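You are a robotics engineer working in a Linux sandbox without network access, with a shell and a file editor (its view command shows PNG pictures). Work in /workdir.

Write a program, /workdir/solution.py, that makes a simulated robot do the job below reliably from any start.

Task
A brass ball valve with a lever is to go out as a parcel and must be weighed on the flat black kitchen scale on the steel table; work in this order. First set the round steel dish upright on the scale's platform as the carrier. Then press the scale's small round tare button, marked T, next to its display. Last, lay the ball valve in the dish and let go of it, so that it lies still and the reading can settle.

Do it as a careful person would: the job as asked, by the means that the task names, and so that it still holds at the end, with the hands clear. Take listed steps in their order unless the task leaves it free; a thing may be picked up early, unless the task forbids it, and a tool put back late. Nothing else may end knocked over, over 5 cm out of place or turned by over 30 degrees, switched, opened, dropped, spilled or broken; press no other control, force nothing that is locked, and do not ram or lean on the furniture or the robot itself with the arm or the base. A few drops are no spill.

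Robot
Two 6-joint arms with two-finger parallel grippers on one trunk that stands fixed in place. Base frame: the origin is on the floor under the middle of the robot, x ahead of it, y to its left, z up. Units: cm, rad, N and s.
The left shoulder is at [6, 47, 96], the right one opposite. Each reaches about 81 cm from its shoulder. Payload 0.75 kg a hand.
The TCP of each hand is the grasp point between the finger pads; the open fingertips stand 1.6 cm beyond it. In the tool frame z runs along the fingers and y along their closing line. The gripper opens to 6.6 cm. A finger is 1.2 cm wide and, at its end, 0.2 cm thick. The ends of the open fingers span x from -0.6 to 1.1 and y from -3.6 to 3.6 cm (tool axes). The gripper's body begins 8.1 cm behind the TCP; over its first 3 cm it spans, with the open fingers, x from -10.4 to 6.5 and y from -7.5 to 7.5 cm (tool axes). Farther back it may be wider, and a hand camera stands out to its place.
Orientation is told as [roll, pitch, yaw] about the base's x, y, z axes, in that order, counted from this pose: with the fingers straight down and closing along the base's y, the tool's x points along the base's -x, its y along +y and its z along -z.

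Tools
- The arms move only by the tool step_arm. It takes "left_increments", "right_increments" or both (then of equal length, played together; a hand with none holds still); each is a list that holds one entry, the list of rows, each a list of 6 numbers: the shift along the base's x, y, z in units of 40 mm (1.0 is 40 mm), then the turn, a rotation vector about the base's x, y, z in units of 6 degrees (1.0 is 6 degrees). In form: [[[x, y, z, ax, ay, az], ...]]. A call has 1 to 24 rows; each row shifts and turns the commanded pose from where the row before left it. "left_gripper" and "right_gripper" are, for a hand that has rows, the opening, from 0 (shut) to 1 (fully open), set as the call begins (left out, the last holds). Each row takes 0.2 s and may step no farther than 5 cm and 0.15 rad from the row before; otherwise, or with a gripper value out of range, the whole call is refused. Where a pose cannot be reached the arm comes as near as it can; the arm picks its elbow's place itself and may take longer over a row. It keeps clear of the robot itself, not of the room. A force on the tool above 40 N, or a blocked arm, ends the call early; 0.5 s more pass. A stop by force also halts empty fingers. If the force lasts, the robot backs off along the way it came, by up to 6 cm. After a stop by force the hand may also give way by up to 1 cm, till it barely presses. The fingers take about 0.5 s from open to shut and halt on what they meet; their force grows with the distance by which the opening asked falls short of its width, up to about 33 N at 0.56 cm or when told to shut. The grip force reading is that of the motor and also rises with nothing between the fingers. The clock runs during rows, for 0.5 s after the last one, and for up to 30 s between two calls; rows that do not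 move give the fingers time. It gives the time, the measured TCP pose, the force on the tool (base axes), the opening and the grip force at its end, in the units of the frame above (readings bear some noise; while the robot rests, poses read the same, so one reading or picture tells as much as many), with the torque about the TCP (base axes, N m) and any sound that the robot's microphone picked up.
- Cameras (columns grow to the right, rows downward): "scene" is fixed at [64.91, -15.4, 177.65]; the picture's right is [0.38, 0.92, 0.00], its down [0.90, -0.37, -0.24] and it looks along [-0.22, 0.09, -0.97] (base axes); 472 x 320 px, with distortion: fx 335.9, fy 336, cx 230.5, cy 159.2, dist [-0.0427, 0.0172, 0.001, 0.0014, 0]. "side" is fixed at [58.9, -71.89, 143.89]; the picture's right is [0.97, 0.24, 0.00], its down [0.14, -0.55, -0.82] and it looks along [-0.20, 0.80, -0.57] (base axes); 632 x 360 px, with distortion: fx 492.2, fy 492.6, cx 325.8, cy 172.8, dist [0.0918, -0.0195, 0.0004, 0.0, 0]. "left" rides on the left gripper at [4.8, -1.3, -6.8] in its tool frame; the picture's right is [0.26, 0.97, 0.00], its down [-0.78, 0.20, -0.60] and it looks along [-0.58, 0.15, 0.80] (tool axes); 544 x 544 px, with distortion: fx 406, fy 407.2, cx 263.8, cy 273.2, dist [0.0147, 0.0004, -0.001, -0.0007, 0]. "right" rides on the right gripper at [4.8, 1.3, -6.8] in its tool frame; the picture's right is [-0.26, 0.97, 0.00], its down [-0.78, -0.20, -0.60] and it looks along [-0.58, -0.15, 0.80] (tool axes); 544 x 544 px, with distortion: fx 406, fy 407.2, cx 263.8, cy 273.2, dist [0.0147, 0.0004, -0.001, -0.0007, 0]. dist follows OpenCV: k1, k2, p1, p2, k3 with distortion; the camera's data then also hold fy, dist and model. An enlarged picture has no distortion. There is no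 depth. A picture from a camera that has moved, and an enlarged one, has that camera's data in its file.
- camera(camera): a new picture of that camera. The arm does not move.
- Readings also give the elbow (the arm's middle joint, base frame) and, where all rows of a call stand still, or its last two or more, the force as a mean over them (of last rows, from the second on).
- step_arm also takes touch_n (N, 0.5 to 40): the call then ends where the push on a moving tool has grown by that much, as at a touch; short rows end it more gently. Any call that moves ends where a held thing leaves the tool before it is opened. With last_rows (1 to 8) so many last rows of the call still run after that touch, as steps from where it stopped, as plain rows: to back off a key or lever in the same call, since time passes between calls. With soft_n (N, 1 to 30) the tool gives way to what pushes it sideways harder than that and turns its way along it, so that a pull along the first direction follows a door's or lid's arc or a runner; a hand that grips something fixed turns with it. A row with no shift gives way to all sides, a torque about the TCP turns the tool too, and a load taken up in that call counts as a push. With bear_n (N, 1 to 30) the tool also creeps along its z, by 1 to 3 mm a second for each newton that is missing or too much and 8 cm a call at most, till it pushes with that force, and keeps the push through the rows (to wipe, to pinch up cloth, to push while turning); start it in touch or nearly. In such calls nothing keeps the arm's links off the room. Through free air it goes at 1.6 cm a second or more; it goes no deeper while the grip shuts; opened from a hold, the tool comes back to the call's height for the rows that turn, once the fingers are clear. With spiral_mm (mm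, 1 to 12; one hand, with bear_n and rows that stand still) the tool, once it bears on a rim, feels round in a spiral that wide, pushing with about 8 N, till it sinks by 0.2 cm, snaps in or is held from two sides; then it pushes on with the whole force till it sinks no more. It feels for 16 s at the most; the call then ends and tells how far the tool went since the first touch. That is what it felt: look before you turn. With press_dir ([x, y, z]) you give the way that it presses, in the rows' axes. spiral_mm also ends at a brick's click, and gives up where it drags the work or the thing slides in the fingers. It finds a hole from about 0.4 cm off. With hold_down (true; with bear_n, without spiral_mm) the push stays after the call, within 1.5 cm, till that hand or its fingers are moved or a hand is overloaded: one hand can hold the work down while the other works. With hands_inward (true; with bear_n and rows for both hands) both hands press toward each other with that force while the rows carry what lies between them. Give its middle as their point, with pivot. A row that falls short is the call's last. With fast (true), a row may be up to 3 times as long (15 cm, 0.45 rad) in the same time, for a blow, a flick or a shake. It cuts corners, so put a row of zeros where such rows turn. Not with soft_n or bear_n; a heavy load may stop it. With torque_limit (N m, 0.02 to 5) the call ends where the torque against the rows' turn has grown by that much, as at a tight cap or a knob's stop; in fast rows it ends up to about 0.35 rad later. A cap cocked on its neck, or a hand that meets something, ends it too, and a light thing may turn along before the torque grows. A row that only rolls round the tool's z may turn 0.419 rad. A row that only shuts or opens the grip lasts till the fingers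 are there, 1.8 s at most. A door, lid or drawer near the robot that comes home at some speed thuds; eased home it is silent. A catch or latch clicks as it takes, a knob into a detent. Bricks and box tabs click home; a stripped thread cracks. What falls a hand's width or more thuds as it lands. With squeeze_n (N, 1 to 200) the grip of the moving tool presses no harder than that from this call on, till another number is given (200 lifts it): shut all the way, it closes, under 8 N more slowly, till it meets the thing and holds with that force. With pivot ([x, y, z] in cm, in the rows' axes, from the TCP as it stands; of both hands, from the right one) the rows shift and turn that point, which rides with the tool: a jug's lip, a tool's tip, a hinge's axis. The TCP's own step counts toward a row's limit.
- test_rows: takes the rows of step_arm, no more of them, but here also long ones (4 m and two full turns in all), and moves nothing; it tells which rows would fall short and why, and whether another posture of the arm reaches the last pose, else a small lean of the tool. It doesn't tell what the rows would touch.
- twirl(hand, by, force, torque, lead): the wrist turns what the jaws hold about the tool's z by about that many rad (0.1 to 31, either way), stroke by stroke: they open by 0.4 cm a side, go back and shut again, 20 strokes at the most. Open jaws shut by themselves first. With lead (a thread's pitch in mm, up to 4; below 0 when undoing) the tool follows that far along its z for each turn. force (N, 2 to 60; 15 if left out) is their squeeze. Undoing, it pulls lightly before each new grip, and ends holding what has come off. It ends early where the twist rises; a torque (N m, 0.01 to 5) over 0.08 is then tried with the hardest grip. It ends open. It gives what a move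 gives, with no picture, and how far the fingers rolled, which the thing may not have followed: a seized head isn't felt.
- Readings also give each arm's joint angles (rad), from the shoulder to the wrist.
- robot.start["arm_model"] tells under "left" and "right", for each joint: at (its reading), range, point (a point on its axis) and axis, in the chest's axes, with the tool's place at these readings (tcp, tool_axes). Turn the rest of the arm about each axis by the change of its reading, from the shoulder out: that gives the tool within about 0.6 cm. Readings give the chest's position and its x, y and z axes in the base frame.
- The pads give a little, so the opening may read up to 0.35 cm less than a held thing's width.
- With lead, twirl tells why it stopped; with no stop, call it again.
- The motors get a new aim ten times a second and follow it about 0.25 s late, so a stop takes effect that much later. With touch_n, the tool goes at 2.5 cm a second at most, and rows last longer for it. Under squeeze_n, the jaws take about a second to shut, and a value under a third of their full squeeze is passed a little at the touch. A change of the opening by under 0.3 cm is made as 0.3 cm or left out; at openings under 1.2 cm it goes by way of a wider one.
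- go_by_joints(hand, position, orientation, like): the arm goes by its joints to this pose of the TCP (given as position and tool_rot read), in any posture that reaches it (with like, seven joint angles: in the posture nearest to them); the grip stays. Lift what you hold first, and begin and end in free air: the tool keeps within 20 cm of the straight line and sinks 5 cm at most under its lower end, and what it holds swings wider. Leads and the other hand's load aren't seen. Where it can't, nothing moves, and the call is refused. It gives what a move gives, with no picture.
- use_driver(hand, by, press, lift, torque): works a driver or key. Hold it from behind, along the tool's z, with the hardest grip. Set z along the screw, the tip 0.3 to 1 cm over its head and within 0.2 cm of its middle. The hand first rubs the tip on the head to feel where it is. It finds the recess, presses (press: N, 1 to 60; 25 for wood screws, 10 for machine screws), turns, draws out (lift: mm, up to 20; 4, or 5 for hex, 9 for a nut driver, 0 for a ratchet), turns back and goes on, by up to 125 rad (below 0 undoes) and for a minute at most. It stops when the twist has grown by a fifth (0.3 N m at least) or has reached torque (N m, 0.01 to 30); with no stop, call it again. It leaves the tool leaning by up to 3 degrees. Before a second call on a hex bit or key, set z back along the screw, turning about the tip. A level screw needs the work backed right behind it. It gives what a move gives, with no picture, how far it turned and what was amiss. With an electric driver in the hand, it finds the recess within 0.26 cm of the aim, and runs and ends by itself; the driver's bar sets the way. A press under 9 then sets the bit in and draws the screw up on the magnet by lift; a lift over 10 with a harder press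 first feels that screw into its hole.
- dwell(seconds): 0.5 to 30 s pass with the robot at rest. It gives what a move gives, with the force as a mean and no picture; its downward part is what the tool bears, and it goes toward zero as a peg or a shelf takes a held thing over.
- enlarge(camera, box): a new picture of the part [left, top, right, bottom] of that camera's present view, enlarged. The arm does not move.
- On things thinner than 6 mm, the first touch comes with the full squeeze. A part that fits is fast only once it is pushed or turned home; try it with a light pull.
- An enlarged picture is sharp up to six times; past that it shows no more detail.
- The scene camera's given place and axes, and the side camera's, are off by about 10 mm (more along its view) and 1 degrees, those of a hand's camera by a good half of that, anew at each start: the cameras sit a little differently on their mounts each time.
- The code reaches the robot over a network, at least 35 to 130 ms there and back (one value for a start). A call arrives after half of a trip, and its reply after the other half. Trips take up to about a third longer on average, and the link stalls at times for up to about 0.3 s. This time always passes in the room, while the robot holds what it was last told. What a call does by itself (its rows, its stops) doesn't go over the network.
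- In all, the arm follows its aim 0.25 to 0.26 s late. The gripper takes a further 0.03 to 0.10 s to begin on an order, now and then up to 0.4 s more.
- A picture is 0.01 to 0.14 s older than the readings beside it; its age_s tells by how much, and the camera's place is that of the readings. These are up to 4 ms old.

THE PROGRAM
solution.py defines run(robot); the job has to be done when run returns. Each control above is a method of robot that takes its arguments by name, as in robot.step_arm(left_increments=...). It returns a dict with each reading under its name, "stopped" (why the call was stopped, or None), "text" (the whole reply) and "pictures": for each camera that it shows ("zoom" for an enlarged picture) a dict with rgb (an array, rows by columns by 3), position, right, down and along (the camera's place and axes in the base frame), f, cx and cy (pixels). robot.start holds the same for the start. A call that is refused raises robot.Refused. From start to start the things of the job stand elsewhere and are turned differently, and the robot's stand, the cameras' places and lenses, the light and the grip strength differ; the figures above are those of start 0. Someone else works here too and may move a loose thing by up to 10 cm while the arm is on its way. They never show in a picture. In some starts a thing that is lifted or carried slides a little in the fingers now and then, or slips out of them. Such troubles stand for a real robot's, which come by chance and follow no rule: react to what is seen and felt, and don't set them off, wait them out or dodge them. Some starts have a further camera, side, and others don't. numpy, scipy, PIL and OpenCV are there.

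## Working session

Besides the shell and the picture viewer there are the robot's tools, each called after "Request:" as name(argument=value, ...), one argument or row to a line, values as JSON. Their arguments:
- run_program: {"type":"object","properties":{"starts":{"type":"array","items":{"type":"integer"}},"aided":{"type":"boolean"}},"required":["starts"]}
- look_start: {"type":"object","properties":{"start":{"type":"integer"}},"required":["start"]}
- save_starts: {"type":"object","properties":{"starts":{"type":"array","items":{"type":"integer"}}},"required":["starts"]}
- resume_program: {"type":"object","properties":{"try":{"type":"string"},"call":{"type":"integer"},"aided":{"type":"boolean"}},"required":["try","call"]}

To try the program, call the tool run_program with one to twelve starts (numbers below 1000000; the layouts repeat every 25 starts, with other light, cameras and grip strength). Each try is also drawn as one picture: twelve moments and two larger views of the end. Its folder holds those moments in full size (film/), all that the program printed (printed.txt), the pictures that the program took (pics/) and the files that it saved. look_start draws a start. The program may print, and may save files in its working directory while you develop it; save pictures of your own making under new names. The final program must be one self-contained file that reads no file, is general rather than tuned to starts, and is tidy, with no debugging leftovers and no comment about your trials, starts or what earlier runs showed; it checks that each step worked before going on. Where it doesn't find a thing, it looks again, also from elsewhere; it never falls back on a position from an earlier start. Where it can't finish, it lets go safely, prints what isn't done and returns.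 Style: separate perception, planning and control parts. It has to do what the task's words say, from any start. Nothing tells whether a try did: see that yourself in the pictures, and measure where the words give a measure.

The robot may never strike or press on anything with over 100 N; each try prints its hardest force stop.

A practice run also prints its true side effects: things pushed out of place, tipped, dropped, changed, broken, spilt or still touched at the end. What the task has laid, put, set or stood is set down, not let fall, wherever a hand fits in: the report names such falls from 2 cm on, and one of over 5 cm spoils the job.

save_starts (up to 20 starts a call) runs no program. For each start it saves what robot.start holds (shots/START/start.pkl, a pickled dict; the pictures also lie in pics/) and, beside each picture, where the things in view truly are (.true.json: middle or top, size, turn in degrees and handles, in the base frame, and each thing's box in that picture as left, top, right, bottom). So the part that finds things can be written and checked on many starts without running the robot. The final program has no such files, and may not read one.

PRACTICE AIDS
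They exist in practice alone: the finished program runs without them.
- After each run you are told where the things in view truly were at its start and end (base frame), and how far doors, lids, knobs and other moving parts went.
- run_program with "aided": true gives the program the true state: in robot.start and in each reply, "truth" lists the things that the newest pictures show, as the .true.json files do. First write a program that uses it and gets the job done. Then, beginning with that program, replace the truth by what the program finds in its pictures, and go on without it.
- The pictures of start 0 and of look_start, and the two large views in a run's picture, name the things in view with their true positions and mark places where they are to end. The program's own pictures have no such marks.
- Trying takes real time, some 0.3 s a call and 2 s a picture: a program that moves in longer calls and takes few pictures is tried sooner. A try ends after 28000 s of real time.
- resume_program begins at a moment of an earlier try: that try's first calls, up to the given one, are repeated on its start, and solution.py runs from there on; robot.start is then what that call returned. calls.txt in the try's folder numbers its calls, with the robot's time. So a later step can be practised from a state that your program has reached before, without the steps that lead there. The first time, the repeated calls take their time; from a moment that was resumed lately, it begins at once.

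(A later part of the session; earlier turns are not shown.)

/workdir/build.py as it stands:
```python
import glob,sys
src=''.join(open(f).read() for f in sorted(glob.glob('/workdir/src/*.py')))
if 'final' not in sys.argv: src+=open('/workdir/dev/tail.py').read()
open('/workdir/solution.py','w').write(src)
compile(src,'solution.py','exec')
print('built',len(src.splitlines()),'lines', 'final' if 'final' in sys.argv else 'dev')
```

Request:
run_program(
  starts=[1],
  aided=true,
)

```text
start 1: the program ran to its end; ended at 213 s after 116 calls; force stops 0; side effects: none; picture: runs/007_start1/film.png
truly, at the start (base frame, cm): steel parts dish middle [40.8, -11.1, 87.1], turned 55.0 degrees; kitchen scale pan top [53.8, 13.4, 86.8], turned -90.0 degrees; kitchen scale tare button middle [43.4, 7.9, 86.9], slid to -0.0 (shut 0.0, open 0.2); ball valve middle [65.5, -14.4, 87.2], turned 15.0 degrees; kitchen scale middle [52.0, 13.4, 85.9], turned -90.0 degrees; ball valve lever middle [66.9, -14.0, 89.8], turned to 0.0 degrees (shut 90.0, open 0.0); stirring rod middle [50.0, -46.5, 85.3], turned 4.0 degrees; washing-up liquid middle [72.0, -30.6, 96.2], turned -90.0 degrees
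truly, at the end (base frame, cm): steel parts dish middle [53.4, 12.7, 88.9], turned 46.0 degrees; kitchen scale pan top [53.8, 13.4, 86.8], turned -90.0 degrees; kitchen scale tare button middle [43.4, 7.9, 86.9], slid to -0.0 (shut 0.0, open 0.2); ball valve middle [53.9, 12.9, 90.4], turned -19.0 degrees; stirring rod middle [50.0, -46.5, 85.3], turned 4.0 degrees; safety goggles middle [44.0, -58.0, 88.7], turned -70.0 degrees; ball valve lever middle [55.3, 12.4, 93.0], turned to 0.0 degrees (shut 90.0, open 0.0); kitchen scale middle [52.0, 13.4, 85.9], turned -90.0 degrees
truly, parts that move: kitchen scale tare button slides from 0 (shut) to 2 (open) mm: -0 at the start, -0 to 2 on the way, -0 at the end; ball valve lever turns from 90 (shut) to 0 (open) degrees: 0 at the start, 0 to 0 on the way, 0 at the end
6s]   move([[37.42  0.01 95.3 ] yaw 161 tilt 13, [39.42 -0.94 93.99] yaw 165 tilt 14], 3.00, inf) -> None (0.0s) left err [0.04 0.22 0.04] F [-14.2, 22.4, -4.3] w 6.61
[100 186s]   sight(valve, view, 0.03) -> Sighting([40.36 -1.18 86.84] yaw -15 tilt 0 cam [0.39 0.03 0.31] score 0.98) (0.9s) | true [40.7, -1.0, 87.2] yaw -15.0 tilt 0
[100 186s]   set_opening(6.60) -> None (0.0s) left w 6.61
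[101 188s]   move([[39.29 -0.89 94.13] yaw 165 tilt 14, [40.16 -1.13 89.14] yaw 165 tilt 14], 1.20) -> None (0.0s) left err [-0.01 -0.05 -0.32] F [1.3, -4.5, 5.1] w 6.61
[102 190s]   move([[40.45 -1.2  87.48] yaw 165 tilt 14], 0.60) -> None (0.0s) left err [-0.   -0.01 -0.06] F [1.6, -2.9, 6.5] w 6.61
[103 191s]   set_opening(0.00) -> None (0.0s) left w 3.22
[103 191s] > put(left, Grip(valve at [0.1  0.   0.64] z [ 0.24  0.   -0.97] open 6.6))
[104 193s]   move([[40.45 -1.2  89.48] yaw 165 tilt 14], 0.70) -> None (0.0s) left err [ 0.13 -0.18  0.41] F [-5.2, 7.9, -7.7] w 3.22
[105 197s]   move([[49.56 10.88 96.63] yaw 162 tilt 14, [53.71 13.11 94.9 ] yaw 160 tilt 14], 1.60, 0.50) -> None (0.0s) left err [-0.24 -0.08 -0.36] F [-21.5, 14.3, -7.5] w 2.97
[107 200s]   move([[53.71 13.11 90.7 ] yaw 160 tilt 14], 0.70) -> None (0.0s) left err [-0.09 -0.16  0.19] F [-19.3, 16.0, -5.1] w 2.97
[111 204s]   feel_down(2.40, 0.60) -> True (0.0s) [53.64 12.8  90.11] yaw 161 tilt 15 F [8.3, -5.3, 17.1] w 2.97
[113 206s]   set_opening(6.60) -> None (0.0s) left w 6.58
[114 209s]   move([[52.58 13.17 97.23] yaw 161 tilt 15], 1.00) -> None (0.0s) left err [ 0.18 -0.39  0.3 ] F [-0.5, 0.2, -8.2] w 6.58
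[114 209s] > survey()
[115 213s]   move([[ 32.99  29.49 108.  ] yaw 177 tilt 3, [ 29.  33. 110.] yaw 180 tilt 0], 3.00, inf) -> None (0.0s) left err [-0.09  0.46  1.35] F [9.9, -6.7, 4.8] w 6.58
[115 213s]   set_opening(6.60) -> None (0.0s) left w 6.58
[115 213s]   set_opening(6.60) -> None (0.0s) right w 6.58
[116 213s]   sight(scale, view, 0.00) -> Sighting([51.82 13.18 86.76] yaw -1 tilt 0 cam [-0. -0.  0.] score 0.96) (0.3s) | true [52.0, 13.4, 85.9] yaw -90.0 tilt 0
[116 213s]   sight(dish, view, 0.00) -> Sighting([53.23 12.45 87.36] yaw 0 tilt 0 cam [-0.  0.  0.] score 0.77) (0.2s) | true [53.4, 12.7, 88.9] yaw 46.0 tilt 0
[116 213s]   sight(valve, view, 0.00) -> Sighting([53.59 13.57 88.77] yaw -19 tilt 0 cam [0. 0. 0.] score 0.84) (0.4s) | true [53.9, 12.9, 90.4] yaw -19.0 tilt 0
Done: the dish is on the scale, the scale is tared and the valve lies in the dish.
calls 116 clock 212.7
```

View /workdir/runs/007_start1/film.png

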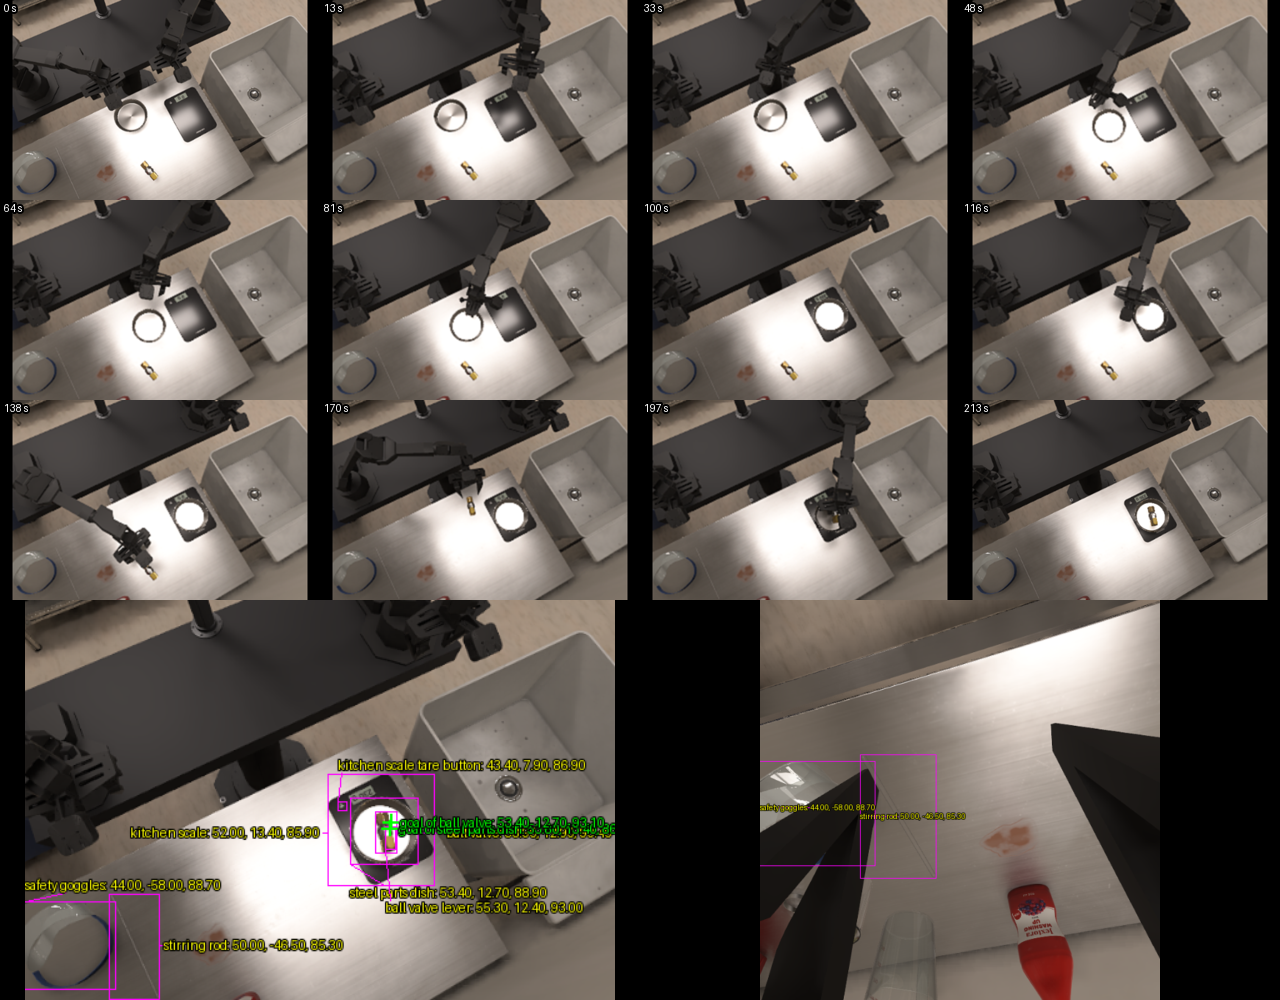

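```bash
cd /workdir
cut -c1-230 runs/007_start1/printed.txt; ls runs/007_start1 runs/007_start1/pics | head -80
```

```text
[0 0s] > survey()
[1 3s]   move([[ 30.9   24.15 107.84] yaw 180 tilt 0, [ 29.  33. 110.] yaw 180 tilt 0], 3.00, inf) -> None (0.0s) left err [-0.27  0.32  0.34] F [9.6, -7.6, 5.6] w 6.61
[1 3s]   set_opening(6.60) -> None (0.0s) left w 6.61
[2 6s]   move([[ 30.27 -25.83 107.88] yaw -180 tilt 0, [ 29. -33. 110.] yaw 180 tilt 0], 3.00, inf) -> None (0.0s) right err [-0.1  -0.02  0.43] F [10.6, 7.6, 5.5] w 6.61
[2 6s]   set_opening(6.60) -> None (0.0s) right w 6.61
[3 6s]   sight(scale, view, 0.00) -> Sighting([52.24 12.12 84.94] yaw -1 tilt 0 cam [ 0.  0. -0.] score 0.96) (3.3s) | true [52.0, 13.4, 85.9] yaw -90.0 tilt 0
[3 6s]   sight(dish, view, 0.00) -> Sighting([ 40.92 -12.28  84.26] yaw 0 tilt 0 cam [ 0. -0.  0.] score 0.97) (1.0s) | true [40.8, -11.1, 87.1] yaw 55.0 tilt 0
[3 6s]   sight(valve, view, 0.00) -> Sighting([ 65.3  -15.59  86.75] yaw 11 tilt 0 cam [0. 0. 0.] score 0.91) (0.3s) | true [65.5, -14.4, 87.2] yaw 15.0 tilt 0
[3 6s] > calibrate()
[5 6s]   note_bottle(dict_values([<<run_path>.View object at 0x7fd72b19a3c0>])) -> None (0.0s) None| true [72.0, -30.6, 96.2] yaw -90.0 tilt 0 skew {'left': array([0., 0., 0.]), 'right': array([0., 0., 0.])}
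[6 13s]   move([[ 36.38  24.41 109.01] yaw 158 tilt 3, [ 42.18  17.74 107.98] yaw 143 tilt 5], 3.00, inf) -> None (0.0s) left err [ 0.44 -0.49 -0.65] F [-11.0, 9.0, -5.2] w 6.61
[6 13s]   set_opening(6.60) -> None (0.0s) left w 6.61
[8 17s]   move([[ 34.43  26.68 108.95] yaw 164 tilt 2, [ 29.  33. 110.] yaw 180 tilt 0], 3.00, inf) -> None (0.0s) left err [-0.54  0.38  0.75] F [10.2, -6.8, 5.7] w 6.61
[8 17s]   set_opening(6.60) -> None (0.0s) left w 6.61
[8 17s]   set_opening(6.60) -> None (0.0s) right w 6.61
[9 21s]   move([[ 37.1   -5.06 103.47] yaw -137 tilt 21, [ 38.83   0.75 101.91] yaw -128 tilt 25], 3.00, inf) -> None (0.0s) right err [ 0.09  0.39 -1.17] F [-11.0, -17.3, -5.4] w 6.61
[9 21s]   set_opening(6.60) -> None (0.0s) right w 6.61
[10 21s]   set_opening(6.60) -> None (0.0s) left w 6.61
[11 25s]   move([[ 30.64 -27.28 108.54] yaw -171 tilt 5, [ 29. -33. 110.] yaw 180 tilt 0], 3.00, inf) -> None (0.0s) right err [-0.3  -0.56  1.23] F [10.8, 6.4, 4.9] w 6.61
[11 25s]   set_opening(6.60) -> None (0.0s) right w 6.61
[11 25s] > survey()
[11 25s]   set_opening(6.60) -> None (0.0s) left w 6.61
[11 25s]   set_opening(6.60) -> None (0.0s) right w 6.61
[12 25s]   sight(scale, view, 0.00) -> Sighting([51.82 13.18 86.75] yaw -1 tilt 0 cam [0. 0. 0.] score 0.97) (0.2s) | true [52.0, 13.4, 85.9] yaw -90.0 tilt 0
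[12 25s]   sight(dish, view, 0.00) -> Sighting([ 40.38 -11.26  85.39] yaw 0 tilt 0 cam [-0.  0.  0.] score 0.97) (0.8s) | true [40.8, -11.1, 87.1] yaw 55.0 tilt 0
[12 25s]   sight(valve, view, 0.00) -> Sighting([ 65.03 -14.7   86.48] yaw 11 tilt 0 cam [0. 0. 0.] score 0.92) (0.3s) | true [65.5, -14.4, 87.2] yaw 15.0 tilt 0
[14 25s]   note_bottle([view, view, view]) -> None (0.2s) [ 74.4  -30.6   85.01] yaw 80 tilt 0| true [72.0, -30.6, 96.2] yaw -90.0 tilt 0 skew {'left': array([ 0.82,  0.29, -1.35]), 'right': array([-1.24, -2.16,  2.13])}
[14 25s] > transfer(dish)
[14 25s]   plan_transfer(dish) -> Transfer(left Grip(dish at [-3.23  6.1   3.  ] z [ 0.13 -0.22 -0.97] open 4.2) to [53.62 13.14 86.81] yaw 0 tilt 0 final True cost 0.8) (1.1s) 
[14 25s] > inspect(left, dish, [37.15 -5.16 88.39] yaw -150 tilt 15)
[15 32s]   move([[ 30.63   2.67 101.77] yaw 144 tilt 17, [31.12 -3.52 99.8 ] yaw 136 tilt 20], 3.00, inf) -> None (0.0s) left err [ 0.35 -0.18 -1.  ] F [-8.2, 19.9, -4.7] w 6.61
[15 32s]   set_opening(6.60) -> None (0.0s) left w 6.61
[16 32s]   sight(dish, view, 0.03) -> Sighting([ 40.17 -11.24  85.3 ] yaw 0 tilt 0 cam [0.89 0.07 0.04] score 0.86) (0.4s) | true [40.8, -11.1, 87.1] yaw 55.0 tilt 0
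[16 32s]   plan_transfer(dish, left) -> Transfer(left Grip(dish at [-3.23  6.1   3.  ] z [ 0.13 -0.22 -0.97] open 4.2) to [53.62 13.14 86.81] yaw 0 tilt 0 final True cost -0.7) (0.2s) 
[16 32s] > take(left, Grip(dish at [-3.23  6.1   3.  ] z [ 0.13 -0.22 -0.97] open 4.2))
[17 38s]   move([[35.06 -3.8  95.91] yaw -166 tilt 16, [36.29 -4.01 94.93] yaw -150 tilt 15], 3.00, inf) -> None (0.0s) left err [-0.07  0.26 -0.26] F [-14.2, 21.9, -4.8] w 6.61
[18 38s]   sight(dish, view, 0.03) -> Sighting([ 40.31 -11.39  85.27] yaw 0 tilt 0 cam [ 0.96  0.59 -0.01] score 0.64) (0.5s) | true [40.8, -11.1, 87.1] yaw 55.0 tilt 0
[19 40s]   set_opening(4.20) -> None (0.0s) left w 4.20
[20 42s]   move([[36.43 -4.17 94.9 ] yaw -150 tilt 15, [36.91 -5.01 89.93] yaw -150 tilt 15], 1.20) -> None (0.0s) left err [-0.06  0.21 -0.34] F [1.7, -2.0, 5.6] w 4.20
[24 47s]   move([[37.07 -5.29 88.27] yaw -150 tilt 15], 0.60) -> None (0.0s) left err [-0.23  0.51 -0.68] F [0.6, -3.1, -5.6] w 4.20
[25 48s]   set_opening(0.00) -> None (0.0s) left w 0.00
Setback: the fingers don't hold the dish
[25 48s] > recover()
[26 50s]   set_opening(6.60) -> None (0.0s) left w 6.58
[27 52s]   move([[36.3  -3.71 94.33] yaw -150 tilt 14], 1.00) -> None (0.0s) left err [ 0.35 -0.32 -0.01] F [0.5, -0.4, -8.3] w 6.58
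[27 52s] > survey()
[28 57s]   move([[ 30.25  26.63 107.45] yaw -175 tilt 3, [ 29.  33. 110.] yaw 180 tilt 0], 3.00, inf) -> None (0.0s) left err [-0.22  0.25  1.59] F [8.3, -5.8, 4.4] w 6.58
[28 57s]   set_opening(6.60) -> None (0.0s) left w 6.58
[28 57s]   set_opening(6.60) -> None (0.0s) right w 6.61
[29 57s]   sight(scale, view, 0.00) -> Sighting([51.82 13.18 86.75] yaw -1 tilt 0 cam [-0. -0.  0.] score 0.97) (0.2s) | true [52.0, 13.4, 85.9] yaw -90.0 tilt 0
[29 57s]   sight(dish, view, 0.00) -> Sighting([48.32 -6.18 85.56] yaw 0 tilt 0 cam [-0. -0.  0.] score 0.98) (1.5s) | true [48.6, -5.9, 87.1] yaw 55.0 tilt 0
[29 57s]   sight(valve, view, 0.00) -> Sighting([ 65.04 -14.72  86.55] yaw 13 tilt 0 cam [0. 0. 0.] score 0.93) (0.3s) | true [65.5, -14.4, 87.2] yaw 15.0 tilt 0
[29 57s] > transfer(dish)
[29 57s]   plan_transfer(dish) -> Transfer(left Grip(dish at [-4.7   5.06  3.  ] z [ 0.18 -0.18 -0.97] open 4.2) to [53.62 13.14 86.81] yaw 0 tilt 0 final True cost 0.7) (1.1s) 
[29 57s] > inspect(left, dish, [43.62 -1.13 88.56] yaw -135 tilt 15)
[30 64s]   move([[ 36.46   5.73 102.06] yaw 150 tilt 17, [38.08  0.2  99.97] yaw 144 tilt 20], 3.00, inf) -> None (0.0s) left err [ 0.29 -0.36 -1.04] F [-11.2, 18.4, -4.0] w 6.58
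[30 64s]   set_opening(6.60) -> None (0.0s) left w 6.58
[31 64s]   sight(dish, view, 0.03) -> Sighting([48.06 -6.07 85.27] yaw 0 tilt 0 cam [0.92 0.19 0.01] score 0.88) (0.4s) | true [48.6, -5.9, 87.1] yaw 55.0 tilt 0
[31 64s]   plan_transfer(dish, left) -> Transfer(left Grip(dish at [-4.7   5.06  3.  ] z [ 0.18 -0.18 -0.97] open 4.2) to [53.62 13.14 86.81] yaw 0 tilt 0 final True cost -0.9) (0.2s) 
[31 64s] > take(left, Grip(dish at [-4.7   5.06  3.  ] z [ 0.18 -0.18 -0.97] open 4.2))
[32 70s]   move([[40.05 -0.   96.31] yaw -164 tilt 19, [42.44 -0.1  94.9 ] yaw -135 tilt 15], 3.00, inf) -> None (0.0s) left err [-0.24  0.2  -0.17] F [-16.9, 21.4, -4.6] w 6.58
[33 70s]   sight(dish, view, 0.03) -> Sighting([48.2  -6.31 85.17] yaw 0 tilt 0 cam [0.38 1.04 0.02] score 0.66) (0.3s) | true [48.6, -5.9, 87.1] yaw 55.0 tilt 0
[34 72s]   set_opening(4.20) -> None (0.0s) left w 4.20
[35 74s]   move([[42.58 -0.34 94.8 ] yaw -135 tilt 15, [43.27 -1.03 89.83] yaw -135 tilt 15], 1.20) -> None (0.0s) left err [-0.15  0.17 -0.38] F [1.8, -2.3, 6.2] w 4.20
[39 78s]   move([[43.5  -1.25 88.17] yaw -135 tilt 15], 0.60) -> None (0.0s) left err [-0.23  0.65 -0.46] F [16.5, -22.5, -1.9] w 4.20
[40 80s]   set_opening(0.00) -> None (0.0s) left w 0.39
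[40 80s] > put(left, Grip(dish at [-4.7   5.06  3.  ] z [ 0.18 -0.18 -0.97] open 4.2))
[41 81s]   move([[43.5  -1.25 90.17] yaw -135 tilt 19], 0.70) -> None (0.0s) left err [-0.04 -0.31 -1.25] F [19.9, -25.7, -3.1] w 0.34
[43 87s]   move([[45.45  4.9  91.64] yaw -138 tilt 18, [48.92 18.2  91.81] yaw -135 tilt 19], 1.60, 0.50) -> None (0.0s) left err [-0.14  0.2   0.12] F [-0.9, 1.0, 2.3] w 0.28
[44 88s]   move([[48.92 18.2  91.01] yaw -135 tilt 19], 0.70) -> None (0.0s) left err [-0.2  -0.1  -0.13] F [-4.8, 4.9, 0.9] w 0.28
[48 92s]   feel_down(2.40, 0.60) -> True (0.0s) [48.8  17.84 90.03] yaw -135 tilt 19 F [-0.4, 0.5, 8.9] w 0.28
[50 94s]   set_opening(4.20) -> None (0.0s) left w 4.17
[51 96s]   move([[47.89 18.98 96.9 ] yaw -135 tilt 20], 1.00) -> None (0.0s) left err [ 0.71 -0.13  1.13] F [0.1, -0.7, -9.2] w 4.17
[51 96s] > survey()
[52 100s]   move([[ 33.8   29.48 107.06] yaw -169 tilt 5, [ 29.  33. 110.] yaw 180 tilt 0], 3.00, inf) -> None (0.0s) left err [-0.29  0.04  0.78] F [11.0, -6.2, 5.2] w 4.17
[53 102s]   set_opening(6.60) -> None (0.0s) left w 6.58
[53 102s]   set_opening(6.60) -> None (0.0s) right w 6.61
[54 102s]   sight(scale, view, 0.00) -> Sighting([51.82 13.17 86.79] yaw -1 tilt 0 cam [0. 0. 0.] score 0.95) (0.3s) | true [52.0, 13.4, 85.9] yaw -90.0 tilt 0
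[54 102s]   sight(dish, view, 0.00) -> Sighting([52.97 12.14 87.5 ] yaw 0 tilt 0 cam [ 0. -0. -0.] score 0.80) (0.2s) | true [53.1, 12.4, 88.9] yaw 47.0 tilt 0
[54 102s]   sight(valve, view, 0.00) -> Sighting([ 65.03 -14.75  86.72] yaw 13 tilt 0 cam [0. 0. 0.] score 0.93) (0.4s) | true [65.5, -14.4, 87.2] yaw 15.0 tilt 0
[54 102s] > tare()
[55 106s]   move([[ 37.57  17.83 101.42] yaw 148 tilt 0, [40.54 12.64 98.33] yaw 136 tilt 0], 3.00, inf) -> None (0.0s) left err [ 0.04  0.01 -0.95] F [-6.2, 5.7, -1.2] w 6.58
[55 106s]   set_opening(6.60) -> None (0.0s) left w 6.58
[56 106s]   sight(scale, view, 0.03) -> Sighting([51.91 13.18 86.79] yaw -1 tilt 0 cam [ 0.31 -0.1  -0.07] score 0.86) (0.6s) | true [52.0, 13.4, 85.9] yaw -90.0 tilt 0
[57 109s]   set_opening(0.00) -> None (0.0s) left w 0.00
[58 111s]   move([[42.41  9.45 94.19] yaw 134 tilt 0, [43.58  7.44 92.15] yaw 134 tilt 0], 3.00, inf) -> None (0.0s) left err [ 0.05 -0.05 -0.07] F [-17.7, 17.4, -3.9] w 0.00
[62 116s]   move([[43.58  7.44 89.65] yaw 134 tilt 0], 0.70) -> None (0.0s) left err [0.03 0.07 0.22] F [-0.6, 1.4, -8.1] w 0.00
   !! sound 65 3.31, -48.52, 126.38]
left joints allow a turn about the tool's z of: [2.967, -2.967]
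chest position: [-0.01, -0.01, 96.01]
chest axes: [[1.0, 0.0, 0.0], [0.0, 1.0, 0.0], [0.0, 0.0, 1.0]]
heard: click
[68 121s]   feel_down(2.00, 0.80) -> True (0.0s) [43.63  7.49 88.52] yaw 134 tilt 1 F [6.6, -7.2, 20.9] w 0.00
[69 123s]   move([[43.58  7.44 92.65] yaw 134 tilt 0], 1.00) -> None (0.0s) left err [-0.13 -0.19 -0.08] F [0.4, 0.2, -6.9] w 0.00
[70 127s]   move([[ 31.41  28.55 107.16] yaw 172 tilt 0, [ 29.  33. 110.] yaw 180 tilt 0], 3.00, inf) -> None (0.0s) left err [ 0.   -0.07  1.22] F [9.4, -6.6, 6.0] w 0.00
[71 130s]   set_opening(6.60) -> None (0.0s) left w 6.61
[71 130s]   set_opening(6.60) -> None (0.0s) right w 6.61
[72 130s]   sight(scale, view, 0.00) -> Sighting([51.86 13.31 86.47] yaw -1 tilt 0 cam [ 0. -0. -0.] score 0.90) (0.5s) | true [52.0, 13.4, 85.9] yaw -90.0 tilt 0
[72 130s]   display_is_zero() -> True (0.5s) 
[72 130s] > survey()
[72 130s]   set_opening(6.60) -> None (0.0s) left w 6.61
[72 130s]   set_opening(6.60) -> None (0.0s) right w 6.61
[73 130s]   sight(scale, view, 0.00) -> Sighting([51.82 13.18 86.77] yaw -1 tilt 0 cam [-0.  0. -0.] score 0.95) (0.2s) | true [52.0, 13.4, 85.9] yaw -90.0 tilt 0
[73 130s]   sight(dish, view, 0.00) -> Sighting([52.93 12.18 87.43] yaw 0 tilt 0 cam [-0.  0.  0.] score 0.80) (0.2s) | true [53.1, 12.4, 88.9] yaw 47.0 tilt 0
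[73 130s]   sight(valve, view, 0.00) -> Sighting([ 65.04 -14.72  86.75] yaw 13 tilt 0 cam [0. 0. 0.] score 0.93) (0.3s) | true [65.5, -14.4, 87.2] yaw 15.0 tilt 0
[73 130s] > transfer(valve)
[73 130s]   plan_transfer(valve) -> Transfer(right Grip(valve at [-0.14  0.    0.63] z [ 0.57  0.   -0.82] open 6.6) to [40.48 -1.37 86.76] yaw -15 tilt 0 final False cost 8.1) (3.2s) 
[73 130s] > inspect(right, valve, [ 64.9  -14.73  87.12] yaw -169 tilt 35)
[74 138s]   move([[ 52.49 -18.04  97.98] yaw -169 tilt 21, [ 57.41 -14.77  95.13] yaw -166 tilt 25], 3.00, inf) -> None (0.0s) right err [ 0.18  0.12 -1.45] F [-17.3, -13.4, -1.9] w 6.61
[74 138s]   set_opening(6.60) -> None (0.0s) right w 6.61
[75 138s]   sight(valve, view, 0.03) -> Sighting([ 65.4  -14.49  86.86] yaw 14 tilt 0 cam [0.09 0.59 0.47] score 0.96) (0.4s) | true [65.5, -14.4, 87.2] yaw 15.0 tilt 0
[75 138s]   plan_transfer(valve, right) -> Transfer(right Grip(valve at [-0.22  0.    0.61] z [ 0.67  0.   -0.74] open 6.6) to [40.48 -1.37 86.76] yaw -15 tilt 0 final False cost 6.5) (2.2s) 
[75 138s] > take(right, Grip(valve at [-0.22  0.    0.61] z [ 0.67  0.   -0.74] open 6.6))
[76 142s]   move([[ 61.16 -15.32  93.23] yaw -165 tilt 39, [ 61.95 -15.36  92.99] yaw -166 tilt 42], 3.00, inf) -> None (0.0s) right err [-0.07 -0.32 -0.6 ] F [4.9, 3.5, 4.1] w 6.61
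[77 142s]   sight(valve, view, 0.03) -> Sighting([ 65.27 -14.66  86.83] yaw 14 tilt 0 cam [-0.07  0.3   0.13] score 0.95) (0.5s) | true [65.5, -14.4, 87.2] yaw 15.0 tilt 0
[77 142s]   set_opening(6.60) -> None (0.0s) right w 6.61
[78 145s]   move([[ 61.82 -15.52  92.96] yaw -166 tilt 42, [ 64.25 -14.91  88.83] yaw -166 tilt 42], 1.20) -> None (0.0s) right err [0.03 0.21 0.41] F [-18.5, -10.1, 2.3] w 6.61
[82 150s]   move([[ 65.06 -14.71  87.45] yaw -166 tilt 42], 0.60) -> None (0.0s) right err [0.37 0.3  0.59] F [6.8, 4.9, -4.7] w 6.61
[83 151s]   set_opening(0.00) -> None (0.0s) right w 3.28
[83 151s] > put(right, Grip(valve at [-0.22  0.    0.61] z [ 0.67  0.   -0.74] open 6.6))
[84 154s]   move([[ 65.06 -14.71  89.45] yaw -166 tilt 42], 0.70) -> None (0.0s) right err [-0.59 -0.04 -1.31] F [4.6, 2.9, -6.9] w 3.28
[86 160s]   move([[ 58.49 -11.2   89.46] yaw -175 tilt 41, [40.27 -1.31 89.37] yaw 165 tilt 42], 1.60, 0.50) -> None (0.0s) right err [ 0.08 -0.07 -0.25] F [-0.1, 2.9, 3.1] w 3.28
[87 161s]   move([[40.27 -1.31 88.57] yaw 165 tilt 42], 0.70) -> None (0.0s) right err [ 0.01 -0.17 -0.  ] F [0.6, 3.7, 3.5] w 3.28
[91 165s]   feel_down(2.40, 0.60) -> True (0.0s) [40.58 -1.44 87.94] yaw 165 tilt 43 F [0.1, 3.4, 10.1] w 3.28
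[93 167s]   set_opening(6.60) -> None (0.0s) right w 6.58
[94 170s]   move([[37.35 -0.53 93.63] yaw 166 tilt 43], 1.00) -> None (0.0s) right err [-0.01  0.64  0.49] F [0.9, 0.1, -8.3] w 6.58
[94 170s] > survey()
[94 170s]   set_opening(6.60) -> None (0.0s) left w 6.61
[95 174s]   move([[ 30.37 -27.46 107.42] yaw 178 tilt 8, [ 29. -33. 110.] yaw 180 tilt 0], 3.00, inf) -> None (0.0s) right err [0.13 0.04 1.7 ] F [1.7, 1.7, -6.4] w 6.58
[95 174s]   set_opening(6.60) -> None (0.0s) right w 6.58
[96 174s]   sight(scale, view, 0.00) -> Sighting([51.82 13.18 86.78] yaw -1 tilt 0 cam [-0.  0. -0.] score 0.95) (0.3s) | true [52.0, 13.4, 85.9] yaw -90.0 tilt 0
[96 174s]   sight(dish, view, 0.00) -> Sighting([52.93 12.17 87.43] yaw 0 tilt 0 cam [-0.  0.  0.] score 0.80) (0.2s) | true [53.1, 12.4, 88.9] yaw 47.0 tilt 0
[96 174s]   sight(valve, view, 0.00) -> Sighting([40.41 -0.96 86.8 ] yaw -17 tilt 0 cam [0. 0. 0.] score 0.90) (0.3s) | true [40.7, -1.0, 87.2] yaw -15.0 tilt 0
[96 174s] > transfer(valve)
[96 174s]   plan_transfer(valve) -> Transfer(left Grip(valve at [0.1  0.   0.64] z [ 0.24  0.   -0.97] open 6.6) to [53.62 13.14 88.86] yaw -20 tilt 0 final True cost 1.2) (2.5s) 
[96 174s] > inspect(left, valve, [40.57 -1.4  87.4 ] yaw 165 tilt 14)
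[97 181s]   move([[ 33.89   6.08 100.51] yaw 160 tilt 9, [34.95  0.68 98.18] yaw 155 tilt 10], 3.00, inf) -> None (0.0s) left err [ 0.18  0.18 -1.15] F [-11.0, 20.3, -5.6] w 6.61
[97 181s]   set_opening(6.60) -> None (0.0s) left w 6.61
[98 181s]   sight(valve, view, 0.03) -> Sighting([40.5  -1.23 86.7 ] yaw -15 tilt 0 cam [ 0.41 -0.12  0.51] score 0.96) (0.5s) | true [40.7, -1.0, 87.2] yaw -15.0 tilt 0
[98 181s]   plan_transfer(valve, left) -> Transfer(left Grip(valve at [0.1  0.   0.64] z [ 0.24  0.   -0.97] open 6.6) to [53.62 13.14 88.86] yaw -20 tilt 0 final True cost -0.3) (2.2s) 
[98 181s] > take(left, Grip(valve at [0.1  0.   0.64] z [ 0.24  0.   -0.97] open 6.6))
[99 186s]   move([[37.42  0.01 95.3 ] yaw 161 tilt 13, [39.42 -0.94 93.99] yaw 165 tilt 14], 3.00, inf) -> None (0.0s) left err [0.04 0.22 0.04] F [-14.2, 22.4, -4.3] w 6.61
[100 186s]   sight(valve, view, 0.03) -> Sighting([40.36 -1.18 86.84] yaw -15 tilt 0 cam [0.39 0.03 0.31] score 0.98) (0.9s) | true [40.7, -1.0, 87.2] yaw -15.0 tilt 0
[100 186s]   set_opening(6.60) -> None (0.0s) left w 6.61
[101 188s]   move([[39.29 -0.89 94.13] yaw 165 tilt 14, [40.16 -1.13 89.14] yaw 165 tilt 14], 1.20) -> None (0.0s) left err [-0.01 -0.05 -0.32] F [1.3, -4.5, 5.1] w 6.61
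[102 190s]   move([[40.45 -1.2  87.48] yaw 165 tilt 14], 0.60) -> None (0.0s) left err [-0.   -0.01 -0.06] F [1.6, -2.9, 6.5] w 6.61
[103 191s]   set_opening(0.00) -> None (0.0s) left w 3.22
[103 191s] > put(left, Grip(valve at [0.1  0.   0.64] z [ 0.24  0.   -0.97] open 6.6))
[104 193s]   move([[40.45 -1.2  89.48] yaw 165 tilt 14], 0.70) -> None (0.0s) left err [ 0.13 -0.18  0.41] F [-5.2, 7.9, -7.7] w 3.22
[105 197s]   move([[49.56 10.88 96.63] yaw 162 tilt 14, [53.71 13.11 94.9 ] yaw 160 tilt 14], 1.60, 0.50) -> None (0.0s) left err [-0.24 -0.08 -0.36] F [-21.5, 14.3, -7.5] w 2.97
[107 200s]   move([[53.71 13.11 90.7 ] yaw 160 tilt 14], 0.70) -> None (0.0s) left err [-0.09 -0.16  0.19] F [-19.3, 16.0, -5.1] w 2.97
[111 204s]   feel_down(2.40, 0.60) -> True (0.0s) [53.64 12.8  90.11] yaw 161 tilt 15 F [8.3, -5.3, 17.1] w 2.97
[113 206s]   set_opening(6.60) -> None (0.0s) left w 6.58
[114 209s]   move([[52.58 13.17 97.23] yaw 161 tilt 15], 1.00) -> None (0.0s) left err [ 0.18 -0.39  0.3 ] F [-0.5, 0.2, -8.2] w 6.58
[114 209s] > survey()
[115 213s]   move([[ 32.99  29.49 108.  ] yaw 177 tilt 3, [ 29.  33. 110.] yaw 180 tilt 0], 3.00, inf) -> None (0.0s) left err [-0.09  0.46  1.35] F [9.9, -6.7, 4.8] w 6.58
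[115 213s]   set_opening(6.60) -> None (0.0s) left w 6.58
[115 213s]   set_opening(6.60) -> None (0.0s) right w 6.58
[116 213s]   sight(scale, view, 0.00) -> Sighting([51.82 13.18 86.76] yaw -1 tilt 0 cam [-0. -0.  0.] score 0.96) (0.3s) | true [52.0, 13.4, 85.9] yaw -90.0 tilt 0
[116 213s]   sight(dish, view, 0.00) -> Sighting([53.23 12.45 87.36] yaw 0 tilt 0 cam [-0.  0.  0.] score 0.77) (0.2s) | true [53.4, 12.7, 88.9] yaw 46.0 tilt 0
[116 213s]   sight(valve, view, 0.00) -> Sighting([53.59 13.57 88.77] yaw -19 tilt 0 cam [0. 0. 0.] score 0.84) (0.4s) | true [53.9, 12.9, 90.4] yaw -19.0 tilt 0
Done: the dish is on the scale, the scale is tared and the valve lies in the dish.
calls 116 clock 212.7
runs/007_start1:
calls.txt
film
film.png
log.pkl
pics
printed.txt
solution.py

runs/007_start1/pics:
000_left.json
000_left.png
000_right.json
000_right.png
000_scene.json
000_scene.png
000_side.json
000_side.png
004_scene.json
004_scene.png
005_left.json
005_left.png
006_right.json
006_right.png
009_left.json
009_left.png
013_right.json
013_right.png
015_scene.json
015_scene.png
016_left.json
016_left.png
017_right.json
017_right.png
020_left.json
020_left.png
023_left.json
023_left.png
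037_scene.json
037_scene.png
040_left.json
040_left.png
043_left.json
043_left.png
069_scene.json
069_scene.png
071_left.json
071_left.png
090_zoom.json
090_zoom.png
091_scene.json
091_scene.png
094_right.json
094_right.png
096_right.json
096_right.png
118_scene.json
118_scene.png
120_left.json
120_left.png
123_left.json
123_left.png
141_scene.json
141_scene.png
```

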